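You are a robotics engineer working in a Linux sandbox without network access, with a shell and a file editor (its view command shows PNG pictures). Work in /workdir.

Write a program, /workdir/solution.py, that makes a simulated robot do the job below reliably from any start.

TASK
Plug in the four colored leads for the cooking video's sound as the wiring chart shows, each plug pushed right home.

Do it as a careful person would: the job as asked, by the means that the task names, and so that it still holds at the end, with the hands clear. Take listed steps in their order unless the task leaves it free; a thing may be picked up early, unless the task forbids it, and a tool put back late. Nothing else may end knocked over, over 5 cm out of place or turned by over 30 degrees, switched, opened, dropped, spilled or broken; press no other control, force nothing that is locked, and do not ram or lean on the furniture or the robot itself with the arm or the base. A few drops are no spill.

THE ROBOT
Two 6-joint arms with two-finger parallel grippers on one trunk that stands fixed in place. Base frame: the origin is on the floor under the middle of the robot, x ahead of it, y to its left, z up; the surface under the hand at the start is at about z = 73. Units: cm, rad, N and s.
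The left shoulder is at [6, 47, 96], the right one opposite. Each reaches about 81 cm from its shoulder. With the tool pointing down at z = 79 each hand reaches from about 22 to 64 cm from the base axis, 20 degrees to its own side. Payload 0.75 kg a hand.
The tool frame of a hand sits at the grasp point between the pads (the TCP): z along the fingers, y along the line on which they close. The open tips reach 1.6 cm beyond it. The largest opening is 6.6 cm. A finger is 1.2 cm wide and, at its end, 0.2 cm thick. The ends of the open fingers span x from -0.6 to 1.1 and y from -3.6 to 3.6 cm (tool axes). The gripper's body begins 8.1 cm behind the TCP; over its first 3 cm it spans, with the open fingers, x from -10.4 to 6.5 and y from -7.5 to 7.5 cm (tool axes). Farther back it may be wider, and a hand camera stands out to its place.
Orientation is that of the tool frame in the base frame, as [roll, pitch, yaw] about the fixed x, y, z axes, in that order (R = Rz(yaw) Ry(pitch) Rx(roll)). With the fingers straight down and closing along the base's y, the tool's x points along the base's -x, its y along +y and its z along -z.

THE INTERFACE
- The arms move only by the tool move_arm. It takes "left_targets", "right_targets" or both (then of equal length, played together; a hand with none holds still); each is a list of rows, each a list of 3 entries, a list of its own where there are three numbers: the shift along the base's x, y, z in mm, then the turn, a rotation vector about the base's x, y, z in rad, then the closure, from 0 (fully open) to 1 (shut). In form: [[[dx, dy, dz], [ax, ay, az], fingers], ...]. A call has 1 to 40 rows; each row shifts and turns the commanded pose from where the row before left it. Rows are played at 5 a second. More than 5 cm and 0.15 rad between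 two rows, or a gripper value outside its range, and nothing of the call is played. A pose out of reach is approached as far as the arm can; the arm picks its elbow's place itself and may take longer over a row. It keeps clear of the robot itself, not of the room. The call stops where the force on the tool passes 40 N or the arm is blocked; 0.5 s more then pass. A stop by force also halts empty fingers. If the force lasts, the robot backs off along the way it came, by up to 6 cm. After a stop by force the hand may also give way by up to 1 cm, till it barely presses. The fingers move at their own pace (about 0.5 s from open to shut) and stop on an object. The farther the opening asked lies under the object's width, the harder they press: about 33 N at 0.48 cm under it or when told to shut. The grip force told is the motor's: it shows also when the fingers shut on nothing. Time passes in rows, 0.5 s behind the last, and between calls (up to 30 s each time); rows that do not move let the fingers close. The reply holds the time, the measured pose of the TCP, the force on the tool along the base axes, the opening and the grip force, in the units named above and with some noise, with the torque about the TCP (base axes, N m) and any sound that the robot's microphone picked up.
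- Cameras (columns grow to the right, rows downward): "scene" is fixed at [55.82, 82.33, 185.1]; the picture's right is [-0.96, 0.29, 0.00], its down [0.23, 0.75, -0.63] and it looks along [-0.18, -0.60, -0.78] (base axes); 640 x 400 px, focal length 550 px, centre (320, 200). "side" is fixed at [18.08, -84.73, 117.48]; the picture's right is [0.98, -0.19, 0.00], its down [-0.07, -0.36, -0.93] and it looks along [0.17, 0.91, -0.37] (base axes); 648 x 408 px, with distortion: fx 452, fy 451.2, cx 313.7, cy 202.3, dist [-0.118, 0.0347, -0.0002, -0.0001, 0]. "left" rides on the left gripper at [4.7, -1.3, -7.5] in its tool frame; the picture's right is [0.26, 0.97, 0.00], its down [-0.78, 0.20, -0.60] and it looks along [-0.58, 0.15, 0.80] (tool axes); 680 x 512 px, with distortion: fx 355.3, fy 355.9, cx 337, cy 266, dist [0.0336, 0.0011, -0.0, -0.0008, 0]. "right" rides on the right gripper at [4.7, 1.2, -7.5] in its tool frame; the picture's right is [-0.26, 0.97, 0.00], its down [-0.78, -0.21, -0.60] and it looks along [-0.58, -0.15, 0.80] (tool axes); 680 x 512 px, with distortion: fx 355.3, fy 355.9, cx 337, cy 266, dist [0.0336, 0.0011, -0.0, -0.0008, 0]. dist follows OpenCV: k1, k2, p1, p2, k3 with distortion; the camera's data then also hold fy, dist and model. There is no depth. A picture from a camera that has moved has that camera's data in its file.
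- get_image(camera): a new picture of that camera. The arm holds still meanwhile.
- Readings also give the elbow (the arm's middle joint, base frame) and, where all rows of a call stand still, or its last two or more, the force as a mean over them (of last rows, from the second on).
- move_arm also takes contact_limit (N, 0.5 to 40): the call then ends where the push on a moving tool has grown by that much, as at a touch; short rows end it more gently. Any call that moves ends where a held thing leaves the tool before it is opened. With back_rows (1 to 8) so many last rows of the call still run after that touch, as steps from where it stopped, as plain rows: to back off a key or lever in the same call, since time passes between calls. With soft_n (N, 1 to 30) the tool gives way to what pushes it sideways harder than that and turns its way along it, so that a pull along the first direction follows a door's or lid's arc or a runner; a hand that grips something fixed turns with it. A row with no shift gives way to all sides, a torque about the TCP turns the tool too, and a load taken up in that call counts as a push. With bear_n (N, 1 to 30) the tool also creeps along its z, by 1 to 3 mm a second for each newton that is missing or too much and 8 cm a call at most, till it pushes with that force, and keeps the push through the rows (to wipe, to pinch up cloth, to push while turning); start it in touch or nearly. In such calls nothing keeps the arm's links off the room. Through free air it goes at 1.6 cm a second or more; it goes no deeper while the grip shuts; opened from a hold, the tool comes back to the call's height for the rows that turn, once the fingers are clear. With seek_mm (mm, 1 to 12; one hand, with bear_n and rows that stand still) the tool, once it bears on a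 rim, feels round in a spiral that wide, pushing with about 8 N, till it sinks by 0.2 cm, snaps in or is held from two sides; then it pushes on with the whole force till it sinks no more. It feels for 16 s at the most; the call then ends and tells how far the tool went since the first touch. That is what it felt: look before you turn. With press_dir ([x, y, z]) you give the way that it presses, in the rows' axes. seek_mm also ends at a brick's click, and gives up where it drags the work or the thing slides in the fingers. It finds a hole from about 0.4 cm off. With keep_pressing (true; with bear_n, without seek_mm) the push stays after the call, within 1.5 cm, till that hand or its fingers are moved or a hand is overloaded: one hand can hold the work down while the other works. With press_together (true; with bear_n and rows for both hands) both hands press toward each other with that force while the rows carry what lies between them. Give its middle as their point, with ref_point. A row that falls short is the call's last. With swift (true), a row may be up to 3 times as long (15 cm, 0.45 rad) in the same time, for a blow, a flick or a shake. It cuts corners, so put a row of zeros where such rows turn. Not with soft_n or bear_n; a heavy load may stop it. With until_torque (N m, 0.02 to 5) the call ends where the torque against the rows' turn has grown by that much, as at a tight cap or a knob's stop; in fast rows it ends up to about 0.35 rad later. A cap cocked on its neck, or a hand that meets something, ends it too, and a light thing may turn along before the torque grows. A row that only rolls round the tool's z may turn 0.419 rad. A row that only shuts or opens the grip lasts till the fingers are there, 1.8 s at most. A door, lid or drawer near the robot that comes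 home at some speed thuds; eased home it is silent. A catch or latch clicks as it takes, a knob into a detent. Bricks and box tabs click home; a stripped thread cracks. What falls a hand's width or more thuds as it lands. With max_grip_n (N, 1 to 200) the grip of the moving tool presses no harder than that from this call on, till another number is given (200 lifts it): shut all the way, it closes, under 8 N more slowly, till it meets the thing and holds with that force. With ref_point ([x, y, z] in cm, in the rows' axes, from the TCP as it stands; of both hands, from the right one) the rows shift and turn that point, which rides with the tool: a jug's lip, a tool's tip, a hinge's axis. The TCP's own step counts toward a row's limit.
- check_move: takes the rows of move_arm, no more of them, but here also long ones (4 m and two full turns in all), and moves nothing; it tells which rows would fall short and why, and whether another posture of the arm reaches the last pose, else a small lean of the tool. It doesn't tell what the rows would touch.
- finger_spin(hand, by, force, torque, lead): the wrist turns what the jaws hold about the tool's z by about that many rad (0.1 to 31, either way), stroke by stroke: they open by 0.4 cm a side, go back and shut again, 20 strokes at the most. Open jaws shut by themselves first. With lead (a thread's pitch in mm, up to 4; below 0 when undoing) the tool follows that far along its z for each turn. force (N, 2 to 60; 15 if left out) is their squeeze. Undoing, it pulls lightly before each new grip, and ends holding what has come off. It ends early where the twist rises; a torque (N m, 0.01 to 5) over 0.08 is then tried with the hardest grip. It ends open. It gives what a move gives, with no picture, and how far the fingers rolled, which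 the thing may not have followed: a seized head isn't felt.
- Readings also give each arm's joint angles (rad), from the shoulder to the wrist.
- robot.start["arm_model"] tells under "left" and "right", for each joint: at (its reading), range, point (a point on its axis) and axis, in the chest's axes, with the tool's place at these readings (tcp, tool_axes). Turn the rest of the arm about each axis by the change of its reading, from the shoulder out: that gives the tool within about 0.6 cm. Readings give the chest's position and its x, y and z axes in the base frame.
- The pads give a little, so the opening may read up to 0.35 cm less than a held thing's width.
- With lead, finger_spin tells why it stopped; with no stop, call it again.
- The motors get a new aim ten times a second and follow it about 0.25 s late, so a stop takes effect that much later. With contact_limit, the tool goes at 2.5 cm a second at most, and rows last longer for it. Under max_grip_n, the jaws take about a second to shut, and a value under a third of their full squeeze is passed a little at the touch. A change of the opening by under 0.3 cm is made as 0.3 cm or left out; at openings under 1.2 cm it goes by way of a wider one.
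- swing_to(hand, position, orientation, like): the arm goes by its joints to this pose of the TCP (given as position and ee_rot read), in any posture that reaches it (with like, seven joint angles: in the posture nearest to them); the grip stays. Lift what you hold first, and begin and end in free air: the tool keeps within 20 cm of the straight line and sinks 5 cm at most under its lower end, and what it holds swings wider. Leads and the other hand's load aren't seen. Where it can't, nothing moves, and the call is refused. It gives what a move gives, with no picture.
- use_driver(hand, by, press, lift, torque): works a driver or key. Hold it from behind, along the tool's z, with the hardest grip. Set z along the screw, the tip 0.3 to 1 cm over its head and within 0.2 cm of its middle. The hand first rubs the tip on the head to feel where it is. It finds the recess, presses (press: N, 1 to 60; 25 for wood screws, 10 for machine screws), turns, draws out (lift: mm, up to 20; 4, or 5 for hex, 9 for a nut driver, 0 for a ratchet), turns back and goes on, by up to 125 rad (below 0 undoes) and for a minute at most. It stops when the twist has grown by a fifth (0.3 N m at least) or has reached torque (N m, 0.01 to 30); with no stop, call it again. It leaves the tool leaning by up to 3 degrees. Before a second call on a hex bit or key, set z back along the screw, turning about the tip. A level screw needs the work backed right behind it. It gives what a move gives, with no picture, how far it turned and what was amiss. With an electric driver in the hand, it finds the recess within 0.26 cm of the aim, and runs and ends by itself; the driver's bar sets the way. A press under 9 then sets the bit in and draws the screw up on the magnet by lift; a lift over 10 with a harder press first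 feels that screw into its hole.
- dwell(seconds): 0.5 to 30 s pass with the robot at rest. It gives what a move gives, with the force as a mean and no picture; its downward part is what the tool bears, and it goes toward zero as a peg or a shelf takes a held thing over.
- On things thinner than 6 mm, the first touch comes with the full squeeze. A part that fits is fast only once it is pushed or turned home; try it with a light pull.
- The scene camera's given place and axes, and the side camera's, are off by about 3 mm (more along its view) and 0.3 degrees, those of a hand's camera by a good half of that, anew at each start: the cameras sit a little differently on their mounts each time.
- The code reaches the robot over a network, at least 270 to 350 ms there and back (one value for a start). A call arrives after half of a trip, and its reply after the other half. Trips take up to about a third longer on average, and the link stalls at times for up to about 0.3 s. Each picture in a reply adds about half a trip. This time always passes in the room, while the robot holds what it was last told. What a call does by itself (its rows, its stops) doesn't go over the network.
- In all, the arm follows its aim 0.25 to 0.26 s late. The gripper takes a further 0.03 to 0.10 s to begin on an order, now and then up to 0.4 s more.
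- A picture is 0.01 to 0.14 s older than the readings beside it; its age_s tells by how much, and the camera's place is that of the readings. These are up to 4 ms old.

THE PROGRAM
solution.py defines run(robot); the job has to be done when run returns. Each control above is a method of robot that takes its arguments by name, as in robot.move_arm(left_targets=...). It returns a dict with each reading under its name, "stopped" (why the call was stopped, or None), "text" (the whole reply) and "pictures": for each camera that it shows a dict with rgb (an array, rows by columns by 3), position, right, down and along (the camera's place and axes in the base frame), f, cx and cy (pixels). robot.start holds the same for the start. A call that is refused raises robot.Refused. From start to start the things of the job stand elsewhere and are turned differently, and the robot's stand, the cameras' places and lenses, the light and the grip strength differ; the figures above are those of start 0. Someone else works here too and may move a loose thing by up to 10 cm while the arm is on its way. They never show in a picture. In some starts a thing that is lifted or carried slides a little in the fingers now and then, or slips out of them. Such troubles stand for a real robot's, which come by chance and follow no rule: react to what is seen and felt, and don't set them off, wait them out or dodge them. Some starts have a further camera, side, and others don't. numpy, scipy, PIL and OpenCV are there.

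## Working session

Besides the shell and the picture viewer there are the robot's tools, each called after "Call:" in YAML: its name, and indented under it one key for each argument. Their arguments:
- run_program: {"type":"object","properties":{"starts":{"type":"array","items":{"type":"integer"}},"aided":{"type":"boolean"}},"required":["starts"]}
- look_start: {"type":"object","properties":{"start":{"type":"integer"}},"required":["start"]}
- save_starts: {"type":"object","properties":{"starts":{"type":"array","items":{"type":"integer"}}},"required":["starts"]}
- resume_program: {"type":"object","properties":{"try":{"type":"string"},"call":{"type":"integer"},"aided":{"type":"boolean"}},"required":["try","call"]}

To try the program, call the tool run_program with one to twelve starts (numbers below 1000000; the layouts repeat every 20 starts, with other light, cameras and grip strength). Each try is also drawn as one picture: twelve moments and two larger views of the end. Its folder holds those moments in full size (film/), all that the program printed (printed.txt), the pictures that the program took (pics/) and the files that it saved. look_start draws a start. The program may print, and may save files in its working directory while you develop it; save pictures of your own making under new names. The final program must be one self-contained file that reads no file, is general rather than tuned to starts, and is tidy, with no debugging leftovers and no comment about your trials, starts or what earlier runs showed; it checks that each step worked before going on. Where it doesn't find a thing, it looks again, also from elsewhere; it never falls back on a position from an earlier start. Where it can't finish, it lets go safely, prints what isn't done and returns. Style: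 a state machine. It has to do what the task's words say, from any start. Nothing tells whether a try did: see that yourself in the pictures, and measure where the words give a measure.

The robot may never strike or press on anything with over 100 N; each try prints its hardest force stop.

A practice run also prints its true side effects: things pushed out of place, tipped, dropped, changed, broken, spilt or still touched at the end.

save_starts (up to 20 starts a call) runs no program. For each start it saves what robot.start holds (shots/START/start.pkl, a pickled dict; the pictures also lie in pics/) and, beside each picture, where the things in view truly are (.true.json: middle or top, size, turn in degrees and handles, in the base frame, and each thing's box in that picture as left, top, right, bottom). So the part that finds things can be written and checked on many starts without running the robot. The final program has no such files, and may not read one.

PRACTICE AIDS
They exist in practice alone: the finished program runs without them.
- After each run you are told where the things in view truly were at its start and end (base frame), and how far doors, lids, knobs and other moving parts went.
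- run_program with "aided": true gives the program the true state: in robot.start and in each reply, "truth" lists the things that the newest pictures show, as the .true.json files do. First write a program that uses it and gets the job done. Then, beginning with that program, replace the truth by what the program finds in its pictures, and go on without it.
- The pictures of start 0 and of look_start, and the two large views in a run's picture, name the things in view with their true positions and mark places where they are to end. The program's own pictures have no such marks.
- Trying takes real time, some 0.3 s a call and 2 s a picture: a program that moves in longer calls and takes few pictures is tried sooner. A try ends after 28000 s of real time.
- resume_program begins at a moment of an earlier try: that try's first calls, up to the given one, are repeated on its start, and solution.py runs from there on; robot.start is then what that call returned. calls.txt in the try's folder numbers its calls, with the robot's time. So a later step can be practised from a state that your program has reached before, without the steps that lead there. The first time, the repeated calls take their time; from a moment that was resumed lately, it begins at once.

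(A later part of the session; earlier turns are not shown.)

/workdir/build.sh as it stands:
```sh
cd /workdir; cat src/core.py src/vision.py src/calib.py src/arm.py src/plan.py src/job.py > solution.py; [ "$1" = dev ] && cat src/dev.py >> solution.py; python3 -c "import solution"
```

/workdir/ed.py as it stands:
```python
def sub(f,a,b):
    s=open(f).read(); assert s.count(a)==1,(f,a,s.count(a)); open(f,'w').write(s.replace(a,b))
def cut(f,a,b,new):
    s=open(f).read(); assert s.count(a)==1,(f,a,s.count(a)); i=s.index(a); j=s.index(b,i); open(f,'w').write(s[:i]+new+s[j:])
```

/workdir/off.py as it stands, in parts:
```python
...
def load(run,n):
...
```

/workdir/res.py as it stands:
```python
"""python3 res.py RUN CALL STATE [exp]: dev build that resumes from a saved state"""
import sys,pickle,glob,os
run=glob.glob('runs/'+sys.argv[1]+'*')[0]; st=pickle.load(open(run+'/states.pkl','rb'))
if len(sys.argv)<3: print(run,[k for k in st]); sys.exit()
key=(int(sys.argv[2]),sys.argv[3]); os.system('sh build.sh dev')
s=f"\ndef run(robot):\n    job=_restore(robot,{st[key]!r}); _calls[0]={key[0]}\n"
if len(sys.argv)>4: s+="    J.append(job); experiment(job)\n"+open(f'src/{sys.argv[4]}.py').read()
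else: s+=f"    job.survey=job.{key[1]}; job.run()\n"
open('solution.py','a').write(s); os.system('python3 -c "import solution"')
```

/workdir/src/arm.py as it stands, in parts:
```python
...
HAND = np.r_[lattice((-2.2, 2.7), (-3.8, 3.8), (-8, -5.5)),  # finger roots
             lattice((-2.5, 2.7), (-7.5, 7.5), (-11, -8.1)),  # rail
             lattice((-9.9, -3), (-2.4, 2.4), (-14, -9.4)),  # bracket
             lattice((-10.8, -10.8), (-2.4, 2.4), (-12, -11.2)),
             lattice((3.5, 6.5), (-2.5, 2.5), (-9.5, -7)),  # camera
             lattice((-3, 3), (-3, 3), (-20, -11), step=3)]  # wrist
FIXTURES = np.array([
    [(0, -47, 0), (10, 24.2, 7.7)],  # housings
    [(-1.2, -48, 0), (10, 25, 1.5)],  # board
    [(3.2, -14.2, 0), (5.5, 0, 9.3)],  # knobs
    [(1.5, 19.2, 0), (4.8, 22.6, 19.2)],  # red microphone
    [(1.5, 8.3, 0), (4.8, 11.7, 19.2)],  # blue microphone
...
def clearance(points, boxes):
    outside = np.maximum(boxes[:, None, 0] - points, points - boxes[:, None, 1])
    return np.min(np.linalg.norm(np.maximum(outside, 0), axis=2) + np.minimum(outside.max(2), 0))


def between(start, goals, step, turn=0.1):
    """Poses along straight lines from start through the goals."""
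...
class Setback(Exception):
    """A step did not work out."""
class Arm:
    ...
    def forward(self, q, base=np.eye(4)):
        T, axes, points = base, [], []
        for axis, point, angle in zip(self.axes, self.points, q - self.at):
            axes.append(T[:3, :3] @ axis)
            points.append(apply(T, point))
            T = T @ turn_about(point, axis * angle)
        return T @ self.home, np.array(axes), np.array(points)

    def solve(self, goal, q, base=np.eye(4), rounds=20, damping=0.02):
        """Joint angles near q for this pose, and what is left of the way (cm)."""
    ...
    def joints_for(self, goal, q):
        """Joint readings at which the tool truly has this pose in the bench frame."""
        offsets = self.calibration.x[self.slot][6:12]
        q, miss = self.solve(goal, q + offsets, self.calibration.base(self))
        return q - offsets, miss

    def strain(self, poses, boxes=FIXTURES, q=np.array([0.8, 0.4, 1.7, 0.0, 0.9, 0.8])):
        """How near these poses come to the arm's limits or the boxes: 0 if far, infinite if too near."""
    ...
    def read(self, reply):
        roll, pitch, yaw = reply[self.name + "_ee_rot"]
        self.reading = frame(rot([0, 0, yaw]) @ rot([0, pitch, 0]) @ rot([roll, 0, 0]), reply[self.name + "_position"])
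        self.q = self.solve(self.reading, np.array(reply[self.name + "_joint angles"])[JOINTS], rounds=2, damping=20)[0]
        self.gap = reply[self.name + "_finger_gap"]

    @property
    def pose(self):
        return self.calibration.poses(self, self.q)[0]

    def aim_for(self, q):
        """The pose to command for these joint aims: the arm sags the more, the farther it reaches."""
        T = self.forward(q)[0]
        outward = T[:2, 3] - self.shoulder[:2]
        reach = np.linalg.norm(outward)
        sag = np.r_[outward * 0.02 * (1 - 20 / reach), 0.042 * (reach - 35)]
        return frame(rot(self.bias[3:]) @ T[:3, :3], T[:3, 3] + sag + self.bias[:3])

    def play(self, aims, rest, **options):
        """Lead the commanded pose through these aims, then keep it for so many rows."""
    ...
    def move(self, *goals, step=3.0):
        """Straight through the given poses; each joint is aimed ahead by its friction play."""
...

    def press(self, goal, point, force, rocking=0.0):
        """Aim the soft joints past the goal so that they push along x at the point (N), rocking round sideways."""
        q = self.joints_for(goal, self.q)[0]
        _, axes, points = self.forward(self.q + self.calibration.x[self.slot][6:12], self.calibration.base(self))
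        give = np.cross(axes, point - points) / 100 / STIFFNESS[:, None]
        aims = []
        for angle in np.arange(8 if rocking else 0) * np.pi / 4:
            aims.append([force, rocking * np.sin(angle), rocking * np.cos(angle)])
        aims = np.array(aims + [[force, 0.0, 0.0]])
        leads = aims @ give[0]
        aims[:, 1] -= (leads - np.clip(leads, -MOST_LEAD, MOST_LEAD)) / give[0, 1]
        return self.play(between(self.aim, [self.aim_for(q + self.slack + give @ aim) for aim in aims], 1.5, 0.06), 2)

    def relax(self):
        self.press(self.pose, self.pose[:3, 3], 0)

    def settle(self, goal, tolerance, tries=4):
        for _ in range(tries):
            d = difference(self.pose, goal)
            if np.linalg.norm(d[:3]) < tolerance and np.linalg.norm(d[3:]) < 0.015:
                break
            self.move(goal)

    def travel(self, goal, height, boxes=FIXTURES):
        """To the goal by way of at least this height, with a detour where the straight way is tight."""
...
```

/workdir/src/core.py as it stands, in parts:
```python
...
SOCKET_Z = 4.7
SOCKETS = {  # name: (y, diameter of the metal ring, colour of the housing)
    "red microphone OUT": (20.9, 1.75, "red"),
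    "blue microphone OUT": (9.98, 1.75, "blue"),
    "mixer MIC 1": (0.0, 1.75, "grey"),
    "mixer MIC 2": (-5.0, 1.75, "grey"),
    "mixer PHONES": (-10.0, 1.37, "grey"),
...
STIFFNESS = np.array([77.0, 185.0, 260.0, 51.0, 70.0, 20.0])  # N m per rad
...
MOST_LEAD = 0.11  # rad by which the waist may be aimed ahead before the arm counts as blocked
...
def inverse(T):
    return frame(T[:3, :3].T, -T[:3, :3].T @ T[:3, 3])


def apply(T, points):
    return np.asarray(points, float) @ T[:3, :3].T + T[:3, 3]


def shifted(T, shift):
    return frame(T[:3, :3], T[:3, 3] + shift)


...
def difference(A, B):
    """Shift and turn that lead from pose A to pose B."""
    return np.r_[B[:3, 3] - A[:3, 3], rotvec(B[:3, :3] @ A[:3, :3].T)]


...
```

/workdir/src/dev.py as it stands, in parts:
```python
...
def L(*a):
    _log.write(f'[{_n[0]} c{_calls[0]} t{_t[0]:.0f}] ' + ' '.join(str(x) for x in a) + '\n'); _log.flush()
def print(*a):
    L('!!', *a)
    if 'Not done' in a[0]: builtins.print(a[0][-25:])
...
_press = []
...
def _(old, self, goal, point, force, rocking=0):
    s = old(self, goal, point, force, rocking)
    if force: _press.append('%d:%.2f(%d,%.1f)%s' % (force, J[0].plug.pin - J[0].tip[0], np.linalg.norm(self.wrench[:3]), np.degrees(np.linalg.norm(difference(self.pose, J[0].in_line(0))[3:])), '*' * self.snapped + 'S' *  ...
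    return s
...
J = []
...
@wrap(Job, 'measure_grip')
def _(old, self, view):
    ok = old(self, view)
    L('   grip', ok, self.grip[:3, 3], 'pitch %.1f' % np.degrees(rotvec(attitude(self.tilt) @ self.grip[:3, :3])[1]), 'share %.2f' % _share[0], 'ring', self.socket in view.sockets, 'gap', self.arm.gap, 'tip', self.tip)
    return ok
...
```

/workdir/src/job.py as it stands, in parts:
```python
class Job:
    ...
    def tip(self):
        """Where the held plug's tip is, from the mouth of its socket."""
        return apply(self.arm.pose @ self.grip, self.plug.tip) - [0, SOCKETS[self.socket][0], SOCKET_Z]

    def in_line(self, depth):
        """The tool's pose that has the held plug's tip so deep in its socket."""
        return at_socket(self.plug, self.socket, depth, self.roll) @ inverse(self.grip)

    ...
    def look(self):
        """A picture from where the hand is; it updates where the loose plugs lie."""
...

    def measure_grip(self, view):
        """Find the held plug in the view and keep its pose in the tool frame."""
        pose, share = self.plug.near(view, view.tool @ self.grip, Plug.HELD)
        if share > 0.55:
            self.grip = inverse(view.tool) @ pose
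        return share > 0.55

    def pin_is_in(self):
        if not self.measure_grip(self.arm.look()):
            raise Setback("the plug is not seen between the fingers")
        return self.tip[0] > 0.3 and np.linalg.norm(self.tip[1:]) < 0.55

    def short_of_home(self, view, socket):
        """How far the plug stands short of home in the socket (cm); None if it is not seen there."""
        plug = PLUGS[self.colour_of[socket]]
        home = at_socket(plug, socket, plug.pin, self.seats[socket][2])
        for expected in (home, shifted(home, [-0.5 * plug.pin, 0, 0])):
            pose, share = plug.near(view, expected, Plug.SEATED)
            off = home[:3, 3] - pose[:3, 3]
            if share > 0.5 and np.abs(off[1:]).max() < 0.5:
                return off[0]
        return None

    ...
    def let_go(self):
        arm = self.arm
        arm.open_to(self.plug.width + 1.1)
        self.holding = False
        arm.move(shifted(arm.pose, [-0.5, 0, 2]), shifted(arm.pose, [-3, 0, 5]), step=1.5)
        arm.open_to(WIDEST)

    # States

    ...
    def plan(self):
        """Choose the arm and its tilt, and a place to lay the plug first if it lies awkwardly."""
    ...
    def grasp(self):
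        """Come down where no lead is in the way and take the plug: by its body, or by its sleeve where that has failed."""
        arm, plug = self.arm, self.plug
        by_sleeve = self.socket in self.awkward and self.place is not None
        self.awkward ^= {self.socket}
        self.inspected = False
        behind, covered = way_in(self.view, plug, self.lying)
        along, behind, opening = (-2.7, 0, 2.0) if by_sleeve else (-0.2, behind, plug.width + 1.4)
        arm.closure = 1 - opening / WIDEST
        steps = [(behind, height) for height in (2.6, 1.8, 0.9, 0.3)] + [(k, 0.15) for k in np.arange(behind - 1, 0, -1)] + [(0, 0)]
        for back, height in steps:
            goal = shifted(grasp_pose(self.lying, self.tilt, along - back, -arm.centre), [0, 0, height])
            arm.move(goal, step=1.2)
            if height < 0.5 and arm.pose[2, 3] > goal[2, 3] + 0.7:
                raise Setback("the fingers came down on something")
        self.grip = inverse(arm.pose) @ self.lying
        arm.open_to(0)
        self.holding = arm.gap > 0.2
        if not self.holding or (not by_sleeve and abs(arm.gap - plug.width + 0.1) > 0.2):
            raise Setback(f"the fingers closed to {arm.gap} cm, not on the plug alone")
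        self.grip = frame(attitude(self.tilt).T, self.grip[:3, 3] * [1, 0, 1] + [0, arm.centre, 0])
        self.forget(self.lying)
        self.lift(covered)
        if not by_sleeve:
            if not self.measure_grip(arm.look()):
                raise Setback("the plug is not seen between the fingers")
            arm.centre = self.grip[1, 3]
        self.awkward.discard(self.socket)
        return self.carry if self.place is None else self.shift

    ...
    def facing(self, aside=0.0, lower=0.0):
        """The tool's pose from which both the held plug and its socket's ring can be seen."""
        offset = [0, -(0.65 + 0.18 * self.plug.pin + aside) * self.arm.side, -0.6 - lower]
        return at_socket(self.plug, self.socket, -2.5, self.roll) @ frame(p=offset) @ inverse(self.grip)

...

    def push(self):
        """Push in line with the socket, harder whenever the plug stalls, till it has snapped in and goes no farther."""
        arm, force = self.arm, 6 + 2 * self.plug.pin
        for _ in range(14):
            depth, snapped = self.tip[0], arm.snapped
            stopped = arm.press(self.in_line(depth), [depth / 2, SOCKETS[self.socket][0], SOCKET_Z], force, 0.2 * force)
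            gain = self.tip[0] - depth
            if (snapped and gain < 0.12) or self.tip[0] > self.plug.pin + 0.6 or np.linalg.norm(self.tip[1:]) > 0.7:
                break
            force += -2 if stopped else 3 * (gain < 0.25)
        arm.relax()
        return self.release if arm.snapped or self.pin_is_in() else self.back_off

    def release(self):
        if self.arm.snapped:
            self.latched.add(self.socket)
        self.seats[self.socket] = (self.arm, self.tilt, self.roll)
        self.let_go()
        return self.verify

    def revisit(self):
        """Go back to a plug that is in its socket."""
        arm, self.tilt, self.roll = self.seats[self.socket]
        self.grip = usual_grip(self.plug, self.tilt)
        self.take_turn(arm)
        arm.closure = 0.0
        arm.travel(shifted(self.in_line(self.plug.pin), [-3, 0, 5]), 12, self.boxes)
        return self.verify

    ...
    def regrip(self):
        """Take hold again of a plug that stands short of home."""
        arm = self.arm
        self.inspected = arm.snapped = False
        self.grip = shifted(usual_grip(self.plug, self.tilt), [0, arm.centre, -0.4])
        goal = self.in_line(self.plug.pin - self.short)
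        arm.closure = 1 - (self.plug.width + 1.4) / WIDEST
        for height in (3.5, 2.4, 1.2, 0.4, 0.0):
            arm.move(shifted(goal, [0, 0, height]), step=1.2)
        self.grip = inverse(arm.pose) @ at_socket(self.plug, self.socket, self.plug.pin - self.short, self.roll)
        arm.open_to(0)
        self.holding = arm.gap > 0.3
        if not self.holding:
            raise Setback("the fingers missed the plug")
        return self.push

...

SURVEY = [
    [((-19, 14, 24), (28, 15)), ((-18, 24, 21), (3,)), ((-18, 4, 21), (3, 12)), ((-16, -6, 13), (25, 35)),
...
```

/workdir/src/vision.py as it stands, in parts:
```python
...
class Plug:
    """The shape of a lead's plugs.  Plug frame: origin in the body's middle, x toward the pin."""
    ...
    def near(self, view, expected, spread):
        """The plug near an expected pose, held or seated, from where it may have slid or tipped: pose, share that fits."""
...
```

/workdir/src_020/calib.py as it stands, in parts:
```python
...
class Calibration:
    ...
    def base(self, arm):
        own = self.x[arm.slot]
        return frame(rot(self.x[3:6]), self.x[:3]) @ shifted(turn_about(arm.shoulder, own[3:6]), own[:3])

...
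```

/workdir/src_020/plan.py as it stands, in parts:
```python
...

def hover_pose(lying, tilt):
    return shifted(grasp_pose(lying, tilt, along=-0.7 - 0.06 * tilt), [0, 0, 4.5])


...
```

View /workdir/v/a.png

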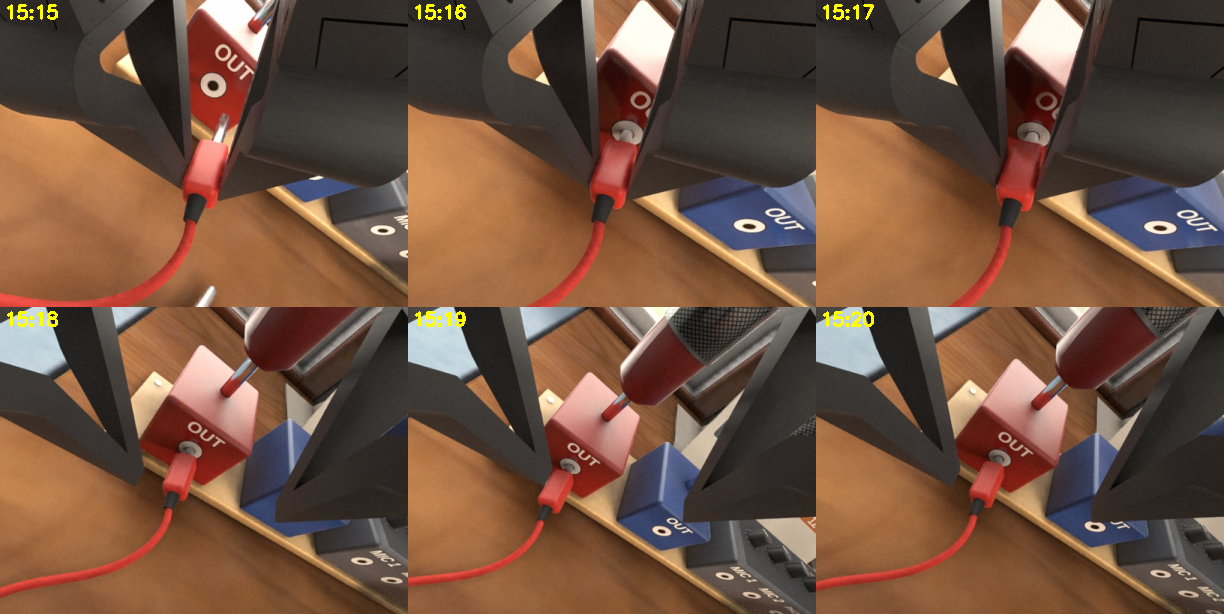

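```bash
cd /workdir && cat > src/e1.py <<'EOF'
def experiment(job):
    arm = job.arm
    builtins.print('q', arm.q, 'slack', arm.slack*1e3, 'bias', arm.bias, 'wrench', arm.wrench)
    for force, rock in [(0,0),(6,0),(12,0),(12,2.4),(12,2.4),(15,0),(15,3),(18,0),(21,0)]:
        depth = job.tip[0]; goal = job.in_line(depth); q0 = arm.joints_for(goal, arm.q)[0]
        s = arm.press(goal, [depth / 2, SOCKETS[job.socket][0], SOCKET_Z], force, rock)
        builtins.print(force, rock, job.tip, arm.wrench, 'dq', ((arm.q-q0)*1e3).round(), 'lead', ((arm.solve(arm.aim, arm.q)[0]-arm.q)*1e3).round(), bool(s), arm.snapped)
    _, axes, points = arm.forward(arm.q + arm.calibration.x[arm.slot][6:12], arm.calibration.base(arm))
    builtins.print('levers', np.cross(axes, np.array([1,20.9,4.7]) - points))
    builtins.print('clear', [round(float(clearance(apply(arm.pose, HAND), FIXTURES[i:i+1])),2) for i in range(len(FIXTURES))])
EOF
python3 res.py 026_start15 48 push e1
```

```text
(no output)
```

Call:
resume_program:
  try: "026_start15"
  call: 48

```text
start 15: the program ran to its end; ended at 101 s after 9 calls; force stops 1, the hardest at 40 N; side effects: av red lead a is still touched; picture: runs/027_start15/film.png
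truly, at the start (base frame, cm): red lead middle [26.2, 25.0, 73.3]; red plug middle [38.7, 22.6, 73.7], turned -119.0 degrees; red plug middle [34.8, 15.6, 73.7], turned -119.0 degrees; blue lead middle [27.4, -6.3, 73.3]; blue plug middle [40.2, -6.4, 73.7], turned -109.0 degrees; blue plug middle [37.6, -14.0, 73.7], turned -109.0 degrees; green lead middle [28.9, -31.8, 73.3]; green plug middle [39.7, -26.6, 73.6], turned -84.0 degrees; green plug middle [40.6, -34.5, 73.6], turned -84.0 degrees; yellow lead middle [29.3, -46.3, 73.4]; yellow plug middle [41.1, -44.9, 73.6], turned -102.0 degrees; yellow plug middle [39.2, -52.7, 73.6], turned -104.0 degrees; first mixer knob middle [52.0, -2.2, 81.4], turned to 0.0 degrees (shut 0.0, open 270.0); second mixer knob middle [52.0, -6.2, 81.4], turned to 0.0 degrees (shut 0.0, open 270.0); mixer phones knob middle [52.0, -10.1, 81.4], turned to 0.0 degrees (shut 0.0, open 270.0); mixer line knob middle [52.0, -14.1, 81.4], turned to 0.0 degrees (shut 0.0, open 270.0)
truly, at the end (base frame, cm): red lead middle [29.5, 22.1, 73.9]; red plug middle [46.1, 20.0, 77.5], turned -90.0 degrees; red plug middle [34.8, 15.6, 73.7], turned -118.0 degrees; blue lead middle [27.4, -6.3, 73.3]; blue plug middle [40.2, -6.4, 73.7], turned -109.0 degrees; blue plug middle [37.6, -14.0, 73.7], turned -109.0 degrees; green lead middle [28.9, -31.8, 73.3]; green plug middle [39.7, -26.6, 73.6], turned -84.0 degrees; green plug middle [40.6, -34.5, 73.6], turned -84.0 degrees; yellow lead middle [29.3, -46.3, 73.4]; yellow plug middle [41.1, -44.9, 73.6], turned -102.0 degrees; yellow plug middle [39.2, -52.7, 73.6], turned -104.0 degrees; first mixer knob middle [52.0, -2.2, 81.4], turned to 0.0 degrees (shut 0.0, open 270.0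); second mixer knob middle [52.0, -6.2, 81.4], turned to 0.0 degrees (shut 0.0, open 270.0); vented sprouter lid middle [42.8, 51.2, 74.5], turned 1.0 degrees; mixer phones knob middle [52.0, -10.1, 81.4], turned to 0.0 degrees (shut 0.0, open 270.0)
truly, parts that move: first mixer knob turns from 0 (shut) to 270 (open) degrees: 0 at the start, 0 to 0 on the way, 0 at the end; second mixer knob turns from 0 (shut) to 270 (open) degrees: 0 at the start, 0 to 0 on the way, 0 at the end; mixer phones knob turns from 0 (shut) to 270 (open) degrees: 0 at the start, 0 to 0 on the way, 0 at the end; mixer line knob turns from 0 (shut) to 270 (open) degrees: 0 at the start, 0 to 0 on the way, 0 at the end
q [ 0.38  0.57  1.9   1.1   0.6  -0.49] slack [-4.5 12.5 -6.5 -1.2  0.6  3.5] bias [ 0.12  0.18 -0.83  0.01 -0.01 -0.01] wrench [-2.1   1.6   2.4  -0.06 -0.2   0.08]
0 0 [ 1.87 -0.1  -0.17] [-15.6    9.5   15.6    0.12  -0.09   0.17] dq [ -1.   8. -13. -21.  11.  10.] lead [ -2.  22. -19.   1. -14.   2.] False False
6 0 [ 1.89 -0.12 -0.18] [-21.4   10.2   13.6   -0.12   0.24  -0.06] dq [ -0.   8. -11. -17.  10.   5.] lead [-24.  16. -30.   3. -28.   8.] False False
12 0 [ 1.9  -0.13 -0.21] [-29.2   10.5   15.7   -0.02   0.31  -0.18] dq [  0.   9. -12. -21.  10.  10.] lead [-46.  10. -38.  12. -43.   3.] False False
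12 2.4 [ 1.91 -0.15 -0.21] [-27.8   10.6   15.5   -0.01   0.28  -0.12] dq [  1.   9. -12. -20.   9.   7.] lead [-46.  10. -38.  12. -42.   6.] False False
12 2.4 [ 1.92 -0.15 -0.2 ] [-28.6    9.7   16.5    0.04   0.22  -0.05] dq [  0.   9. -11. -16.   9.   1.] lead [-46.  10. -39.   7. -42.  12.] False False
15 0 [ 1.94 -0.16 -0.22] [-32.5   11.1   16.4   -0.03   0.47  -0.17] dq [  1.   9. -12. -18.   7.   3.] lead [-57.   7. -43.  12. -48.  10.] False False
15 3 [ 1.95 -0.15 -0.23] [-32.5   11.3   15.6   -0.05   0.33  -0.12] dq [  1.   9. -12. -19.   8.   7.] lead [-57.   7. -43.  13. -48.   7.] False False
18 0 [ 1.95 -0.15 -0.25] [-34.    10.1   16.1   -0.07   0.55  -0.32] dq [  1.  10. -12. -20.   8.  10.] lead [-68.   4. -48.  17. -56.   4.] False False
21 0 [ 1.9  -0.14 -0.19] [-2.4   2.2   4.8  -0.06 -0.02 -0.11] dq [  1.   8. -11. -23.  11.  10.] lead [-0. -0.  0.  1. -0. -1.] True False
levers [[-26.92 -43.14   0.03]
 [-17.15   6.95 -50.12]
 [-37.42  15.23 -28.77]
 [  5.33  -4.88   5.37]
 [-18.23 -11.21   1.25]
 [  0.02   3.17  -2.22]]
clear [2.54, 6.88, 21.7, 2.48, 8.76, 46.9, 4.44, 79.33, 83.96]
```

```bash
cd /workdir && cp -r src src_026 && python3 - <<'EOF'
from ed import *
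sub('src/arm.py','''        self.gap = reply[self.name + "_finger_gap"]
''','''        self.gap = reply[self.name + "_finger_gap"]
        self.load = np.array(reply[self.name + "_wrist_force"], float)
''')
cut('src/arm.py','    def press(self','    def settle(self','''    def press(self, goal, point, force, rocking=0.0):
        """Aim the soft joints past the goal so that they push at the point with this force (N), rocking round sideways."""
        q = self.joints_for(goal, self.q)[0]
        _, axes, points = self.forward(self.q + self.calibration.x[self.slot][6:12], self.calibration.base(self))
        give = np.cross(axes, point - points) / 100 / STIFFNESS[:, None]
        sways = [[0.0, np.sin(angle), np.cos(angle)] for angle in np.arange(8 if rocking else 0) * np.pi / 4]
        aims = force + rocking * np.array(sways + [[0.0, 0.0, 0.0]])
        leads = aims @ give[0]
        aims[:, 1] -= (leads - np.clip(leads, -MOST_LEAD, MOST_LEAD)) / give[0, 1]
        return self.play(between(self.aim, [self.aim_for(q + self.slack + give @ aim) for aim in aims], 1.5, 0.06), 2)

    def relax(self):
        self.press(self.pose, self.pose[:3, 3], np.zeros(3))

''')
cut('src/job.py','    def push(self):','    def release(self):','''    def push(self):
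        """Push in line with the socket, harder whenever the plug stalls, till it has snapped in and goes no farther."""
        arm, force = self.arm, np.array([6 + 2 * self.plug.pin, 0, 0])
        for _ in range(14):
            depth, snapped = self.tip[0], arm.snapped
            stopped = arm.press(self.in_line(depth), [depth / 2, SOCKETS[self.socket][0], SOCKET_Z], force, 0.2 * force[0])
            gain = self.tip[0] - depth
            if (snapped and gain < 0.12) or self.tip[0] > self.plug.pin + 0.6 or np.linalg.norm(self.tip[1:]) > 0.7:
                break
            force[0] += -2 if stopped else 3 * (gain < 0.25)
            force[1:] += TRIM * (arm.load - np.clip(arm.load, -BAND, BAND))[1:]
        arm.relax()
        return self.release if arm.snapped or self.pin_is_in() else self.back_off

''')
sub('src/job.py','SURVEY = [','TRIM, BAND = 0.7, 3\nSURVEY = [')
sub('src/dev.py',"""    if force: _press.append('%d:%.2f(%d,%.1f)%s' % (force, J[0].plug.pin - J[0].tip[0], np.linalg.norm(self.wrench[:3]), np.degrees(np.linalg.norm(difference(self.pose, J[0].in_line(0))[3:])), '*' * self.snapped + 'S' * bool(s)))""",
"""    if force[0]: _press.append('%d:%.2f(%d,%d,%d)%s' % (force[0], J[0].plug.pin - J[0].tip[0], *-self.wrench[:3], '*' * self.snapped + 'S' * bool(s)))""")
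open('src/e1.py','w').write('''def experiment(job):
    job.push(); builtins.print(*_press)
''')
EOF
python3 res.py 026_start15 48 push e1; python3 - <<'EOF'
import pickle
for r in ('026_start15','026_start16','026_start13','025_start5'):
    print(r,[k[0] for k in pickle.load(open(f'/workdir/runs/{r}/states.pkl','rb')) if k[1]=='push'])
EOF
```

```text
026_start15 [48, 108, 136, 176, 208, 240, 278, 308, 345]
026_start16 [47, 75, 105, 165, 201, 236, 263, 294, 343]
026_start13 [46, 81, 114, 149, 180, 218, 251, 279]
025_start5 [45, 75, 104, 132, 168, 198, 230, 257]
```

Call:
resume_program:
  try: "026_start15"
  call: 48

```text
start 15: the program ran to its end; ended at 97 s after 5 calls; force stops 0; side effects: av red lead a is still touched; picture: runs/028_start15/film.png
truly, at the start (base frame, cm): red lead middle [26.2, 25.0, 73.3]; red plug middle [38.7, 22.6, 73.7], turned -119.0 degrees; red plug middle [34.8, 15.6, 73.7], turned -119.0 degrees; blue lead middle [27.4, -6.3, 73.3]; blue plug middle [40.2, -6.4, 73.7], turned -109.0 degrees; blue plug middle [37.6, -14.0, 73.7], turned -109.0 degrees; green lead middle [28.9, -31.8, 73.3]; green plug middle [39.7, -26.6, 73.6], turned -84.0 degrees; green plug middle [40.6, -34.5, 73.6], turned -84.0 degrees; yellow lead middle [29.3, -46.3, 73.4]; yellow plug middle [41.1, -44.9, 73.6], turned -102.0 degrees; yellow plug middle [39.2, -52.7, 73.6], turned -104.0 degrees; first mixer knob middle [52.0, -2.2, 81.4], turned to 0.0 degrees (shut 0.0, open 270.0); second mixer knob middle [52.0, -6.2, 81.4], turned to 0.0 degrees (shut 0.0, open 270.0); mixer phones knob middle [52.0, -10.1, 81.4], turned to 0.0 degrees (shut 0.0, open 270.0); mixer line knob middle [52.0, -14.1, 81.4], turned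 to 0.0 degrees (shut 0.0, open 270.0)
truly, at the end (base frame, cm): red lead middle [30.1, 22.1, 73.9]; red plug middle [47.3, 20.0, 77.6], turned -90.0 degrees; red plug middle [34.8, 15.6, 73.7], turned -118.0 degrees; blue lead middle [27.4, -6.3, 73.3]; blue plug middle [40.2, -6.4, 73.7], turned -109.0 degrees; blue plug middle [37.6, -14.0, 73.7], turned -109.0 degrees; green lead middle [28.9, -31.8, 73.3]; green plug middle [39.7, -26.6, 73.6], turned -84.0 degrees; green plug middle [40.6, -34.5, 73.6], turned -84.0 degrees; yellow lead middle [29.3, -46.3, 73.4]; yellow plug middle [41.1, -44.9, 73.6], turned -102.0 degrees; yellow plug middle [39.2, -52.7, 73.6], turned -104.0 degrees; first mixer knob middle [52.0, -2.2, 81.4], turned to 0.0 degrees (shut 0.0, open 270.0); second mixer knob middle [52.0, -6.2, 81.4], turned to 0.0 degrees (shut 0.0, open 270.0); vented sprouter lid middle [42.8, 51.2, 74.5], turned 1.0 degrees; mixer phones knob middle [52.0, -10.1, 81.4], turned to 0.0 degrees (shut 0.0, open 270.0)
truly, parts that move: first mixer knob turns from 0 (shut) to 270 (open) degrees: 0 at the start, 0 to 0 on the way, 0 at the end; second mixer knob turns from 0 (shut) to 270 (open) degrees: 0 at the start, 0 to 0 on the way, 0 at the end; mixer phones knob turns from 0 (shut) to 270 (open) degrees: 0 at the start, 0 to 0 on the way, 0 at the end; mixer line knob turns from 0 (shut) to 270 (open) degrees: 0 at the start, 0 to 0 on the way, 0 at the end
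12:0.87(24,-8,-14) 12:0.37(21,-2,-1) 12:-0.13(23,-2,-1)* 12:-0.17(33,-6,-6)*
```

```bash
cd /workdir && python3 res.py 026_start15 240 push e1
```

```text
(no output)
```

Call:
resume_program:
  try: "026_start15"
  call: 240

```text
start 15: the program ran to its end; ended at 512 s after 10 calls; force stops 11, the hardest at 52 N; side effects: av red lead b is still touched; picture: runs/029_start15/film.png
truly, at the start (base frame, cm): red lead middle [26.2, 25.0, 73.3]; red plug middle [38.7, 22.6, 73.7], turned -119.0 degrees; red plug middle [34.8, 15.6, 73.7], turned -119.0 degrees; blue lead middle [27.4, -6.3, 73.3]; blue plug middle [40.2, -6.4, 73.7], turned -109.0 degrees; blue plug middle [37.6, -14.0, 73.7], turned -109.0 degrees; green lead middle [28.9, -31.8, 73.3]; green plug middle [39.7, -26.6, 73.6], turned -84.0 degrees; green plug middle [40.6, -34.5, 73.6], turned -84.0 degrees; yellow lead middle [29.3, -46.3, 73.4]; yellow plug middle [41.1, -44.9, 73.6], turned -102.0 degrees; yellow plug middle [39.2, -52.7, 73.6], turned -104.0 degrees; first mixer knob middle [52.0, -2.2, 81.4], turned to 0.0 degrees (shut 0.0, open 270.0); second mixer knob middle [52.0, -6.2, 81.4], turned to 0.0 degrees (shut 0.0, open 270.0); mixer phones knob middle [52.0, -10.1, 81.4], turned to 0.0 degrees (shut 0.0, open 270.0); mixer line knob middle [52.0, -14.1, 81.4], turned to 0.0 degrees (shut 0.0, open 270.0)
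truly, at the end (base frame, cm): red lead middle [35.1, 9.2, 74.9]; red plug middle [46.3, 20.0, 77.6], turned -90.0 degrees; red plug middle [47.3, -1.0, 77.6], turned -90.0 degrees; blue lead middle [35.3, 1.7, 74.8]; blue plug middle [47.3, 9.0, 77.6], turned -90.0 degrees; blue plug middle [47.3, -6.0, 77.6], turned -90.0 degrees; green lead middle [35.3, -23.4, 74.9]; green plug middle [46.5, -16.0, 77.6], turned -90.0 degrees; green plug middle [46.5, -30.3, 77.6], turned -90.0 degrees; yellow lead middle [29.3, -46.2, 73.3]; yellow plug middle [41.1, -44.9, 73.6], turned -104.0 degrees; yellow plug middle [39.2, -52.7, 73.6], turned -104.0 degrees; first mixer knob middle [52.0, -2.2, 81.4], turned to 0.0 degrees (shut 0.0, open 270.0); second mixer knob middle [52.0, -6.2, 81.4], turned to 0.0 degrees (shut 0.0, open 270.0); mixer phones knob middle [52.0, -10.1, 81.4], turned to 0.0 degrees (shut 0.0, open 270.0); mixer line knob middle [52.0, -14.1, 81.4], turned to 0.0 degrees (shut 0.0, open 270.0)
truly, parts that move: first mixer knob turns from 0 (shut) to 270 (open) degrees: 0 at the start, 0 to 0 on the way, 0 at the end; second mixer knob turns from 0 (shut) to 270 (open) degrees: 0 at the start, 0 to 0 on the way, 0 at the end; mixer phones knob turns from 0 (shut) to 270 (open) degrees: 0 at the start, 0 to 0 on the way, 0 at the end; mixer line knob turns from 0 (shut) to 270 (open) degrees: 0 at the start, 0 to 0 on the way, 0 at the end
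12:1.34(12,-2,1) 12:1.27(15,-5,1) 15:1.21(18,-2,0) 18:1.12(19,-2,2) 21:1.00(25,-9,2) 24:0.87(27,-11,2) 27:0.32(25,-12,6) 27:-0.17(24,-9,2)* 27:-0.21(31,-17,-1)*
```

```bash
cd /workdir && python3 - <<'EOF'
from ed import *
sub('src/job.py','TRIM, BAND = 0.7, 3\n','')
sub('src/job.py','force[1:] += TRIM * (arm.load - np.clip(arm.load, -BAND, BAND))[1:]','force[1:] += 0.7 * (arm.load - np.clip(arm.load, -3, 3))[1:]  # a sideways load would jam the pin')
sub('src/plan.py','def hover_pose(','''def raised(pose, height, back=0.0):
    """The tool's pose farther up and back, along the plane between the fingers."""
    shift, across = np.array([-back, 0, height]), pose[:3, 1]
    return shifted(pose, shift - (shift @ across) * across)


def hover_pose(''')
sub('src/job.py','arm.move(shifted(arm.pose, [-0.5, 0, 2]), shifted(arm.pose, [-3, 0, 5]), step=1.5)','arm.move(raised(arm.pose, 2, 0.5), raised(arm.pose, 5, 3), step=1.5)')
sub('src/job.py','arm.travel(shifted(self.in_line(self.plug.pin), [-3, 0, 5]), 12, self.boxes)','arm.travel(raised(self.in_line(self.plug.pin), 5, 3), 12, self.boxes)')
sub('src/job.py','arm.move(shifted(goal, [0, 0, height]), step=1.2)','arm.move(raised(goal, height), step=1.2)')
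sub('src/job.py','''        arm = self.arm
        for step in ([0, 0, 0], [-2, 1.5, 1], [-1, -3, 2]):
            arm.settle(shifted(arm.pose, step), 0.5, 1)
            short = self.short_of_home(self.look(), self.socket)
            if short is not None:
                break
''','''        arm, short = self.arm, self.short_of_home(self.look(), self.socket)
        for pose in [shifted(arm.pose, step) for step in ([-2, 1.5, 1], [-3, -1.5, 3])]:
            if short is None and arm.strain([pose], self.boxes, arm.q) < np.inf:
                arm.move(pose)
                short = self.short_of_home(self.look(), self.socket)
''')
EOF
sh build.sh dev; sed -n 160,182p src/vision.py
```

```text
    def near(self, view, expected, spread):
        """The plug near an expected pose, held or seated, from where it may have slid or tipped: pose, share that fits."""
        held, span = spread is self.HELD, 45
        pitches = np.radians(range(-35, 36, 5)) if held else [0.0]
        slope_x, slope_y = (cv2.Sobel(view.smooth, cv2.CV_32F, k, 1 - k) / 8 for k in (1, 0))
        maps = {}
        for k in range(16):
            n = np.array([np.cos(k * np.pi / 8), np.sin(k * np.pi / 8)], np.float32)
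            edge = cv2.dilate(np.minimum(np.linalg.norm(slope_x * n[0] + slope_y * n[1], axis=2) / 14, 1), np.ones((3, 3)))
            for part, colour in enumerate((self.colour, "black")):
                inner = cv2.warpAffine(view.tinged(colour), np.c_[np.eye(2), 3 * n], edge.shape[::-1])
                maps[part, k] = np.pad(edge * inner, 2 * span)
        guesses, ray = [], expected[:3, 3] - view.pose[:3, 3]
        for pitch in pitches:
            for farther in (-0.05, 0.0, 0.05):
                pose = shifted(expected @ frame(rot([0, pitch, 0])), farther * ray)
                points, normals, parts = self.outline(view, pose, held)
                pixels = np.clip(np.round(view.project(apply(pose, points))), -span, np.add(view.free.shape[::-1], span - 1)).astype(int) + span
                ways = np.round(np.arctan2(normals[:, 1], normals[:, 0]) / (np.pi / 8)).astype(int) % 16
                score = np.mean([maps[part, way][v:v + 2 * span + 1, u:u + 2 * span + 1]
                                 for (u, v), way, part in zip(pixels, ways, parts) if part < 2], 0)
                _, top, _, (u, v) = cv2.minMaxLoc(score)
                shift = view.pose[:3, :2] @ [u - span, v - span] * view.depth(pose[:3, 3]) / view.f
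```

```bash
cd /workdir && python3 - <<'EOF'
from ed import *
cut('src/job.py','    def measure_grip(self','    def short_of_home','''    def measure_grip(self, view, trusted=0.55):
        """Whether the held plug is in the view; its pose in the tool frame is kept if the fit is good enough."""
        pose, share = self.plug.near(view, view.tool @ self.grip, Plug.HELD)
        if share > trusted:
            self.grip = inverse(view.tool) @ pose
        return share > 0.5

    def pin_is_in(self):
        if not self.measure_grip(self.arm.look()):
            raise Setback("the plug is not seen between the fingers")
        return self.tip[0] > 0.3 and np.linalg.norm(self.tip[1:]) < 0.55

''')
sub('src/job.py','''            if not self.measure_grip(arm.look()):
                raise''','''            if not self.measure_grip(arm.look(), 0.7):
                raise''')
sub('src/job.py','def measure_grip(self, view, trusted=0.55)','def measure_grip(self, view, trusted=0.5)')
sub('src/dev.py','''def _(old, self, view):
    ok = old(self, view)''','''def _(old, self, view, *a):
    ok = old(self, view, *a)''')
EOF
sh build.sh dev; grep -h "grip" runs/02[3-6]*/log.txt | grep -o "share [0-9.]*" | sort | uniq -c | awk '{printf "%s:%s ",$3,$1}'; grep -h "grip False" runs/0[12]*/log.txt | cut -c1-120 | head -20
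```

```text
0.58:1 0.60:1 0.77:3 0.80:3 0.81:2 0.82:3 0.83:4 0.84:9 0.85:8 0.86:11 0.87:21 0.88:20 0.89:24 0.90:29 0.91:30 0.92:43 0.93:22 0.94:18 0.95:6 [41 c234 t439]    grip False [0.06 0.04 1.55] pitch -1.2 share 0.54 ring True gap 1.19
[59 c177 t303]    grip False [ 0.04 -0.22  1.41] pitch 0.0 share 0.54 ring False gap 1.51 tip [-14.69  -8.66  -1.92]
```

```bash
cd /workdir && python3 - <<'EOF'
from ed import *
cut('src/job.py','    def measure_grip(self','    def short_of_home','''    def measure_grip(self, view, trusted=0.7):
        """Find the held plug in the view, and keep its pose in the tool frame if enough of it fits: gives that share."""
        pose, share = self.plug.near(view, view.tool @ self.grip, Plug.HELD)
        if share > trusted:
            self.grip = inverse(view.tool) @ pose
        return share

    def check_grip(self):
        if self.measure_grip(self.arm.look()) < 0.45:
            raise Setback("the plug is not seen between the fingers")

    def pin_is_in(self):
        self.check_grip()
        return self.tip[0] > 0.3 and np.linalg.norm(self.tip[1:]) < 0.55

''')
sub('src/job.py','''            if not self.measure_grip(arm.look(), 0.7):
                raise Setback("the plug is not seen between the fingers")
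''','''            self.check_grip()
''')
sub('src/job.py','''        arm = self.arm
        for aside, lower in ((0.0, 0.0), (-0.4, 0.6), (0.4, 0.3), (-0.7, 1.1)):
            arm.settle(self.facing(aside, lower), 0.2, 2)
            view = arm.look()
            held = self.measure_grip(view)
            if held and self.socket in view.sockets:
                break
        if not held:
''','''        arm, share = self.arm, 0.5
        for aside, lower in ((0.0, 0.0), (-0.4, 0.6), (0.4, 0.3), (-0.7, 1.1)):
            arm.settle(self.facing(aside, lower), 0.2, 2)
            view = arm.look()
            share = max(share, self.measure_grip(view, min(share, 0.7)))
            if share > 0.7 and self.socket in view.sockets:
                break
        if share <= 0.5:
''')
sub('src/dev.py',"L('   grip', ok,","L('   grip', ok > 0.7,")
EOF
sh build.sh dev && echo ok
```

```text
ok
```

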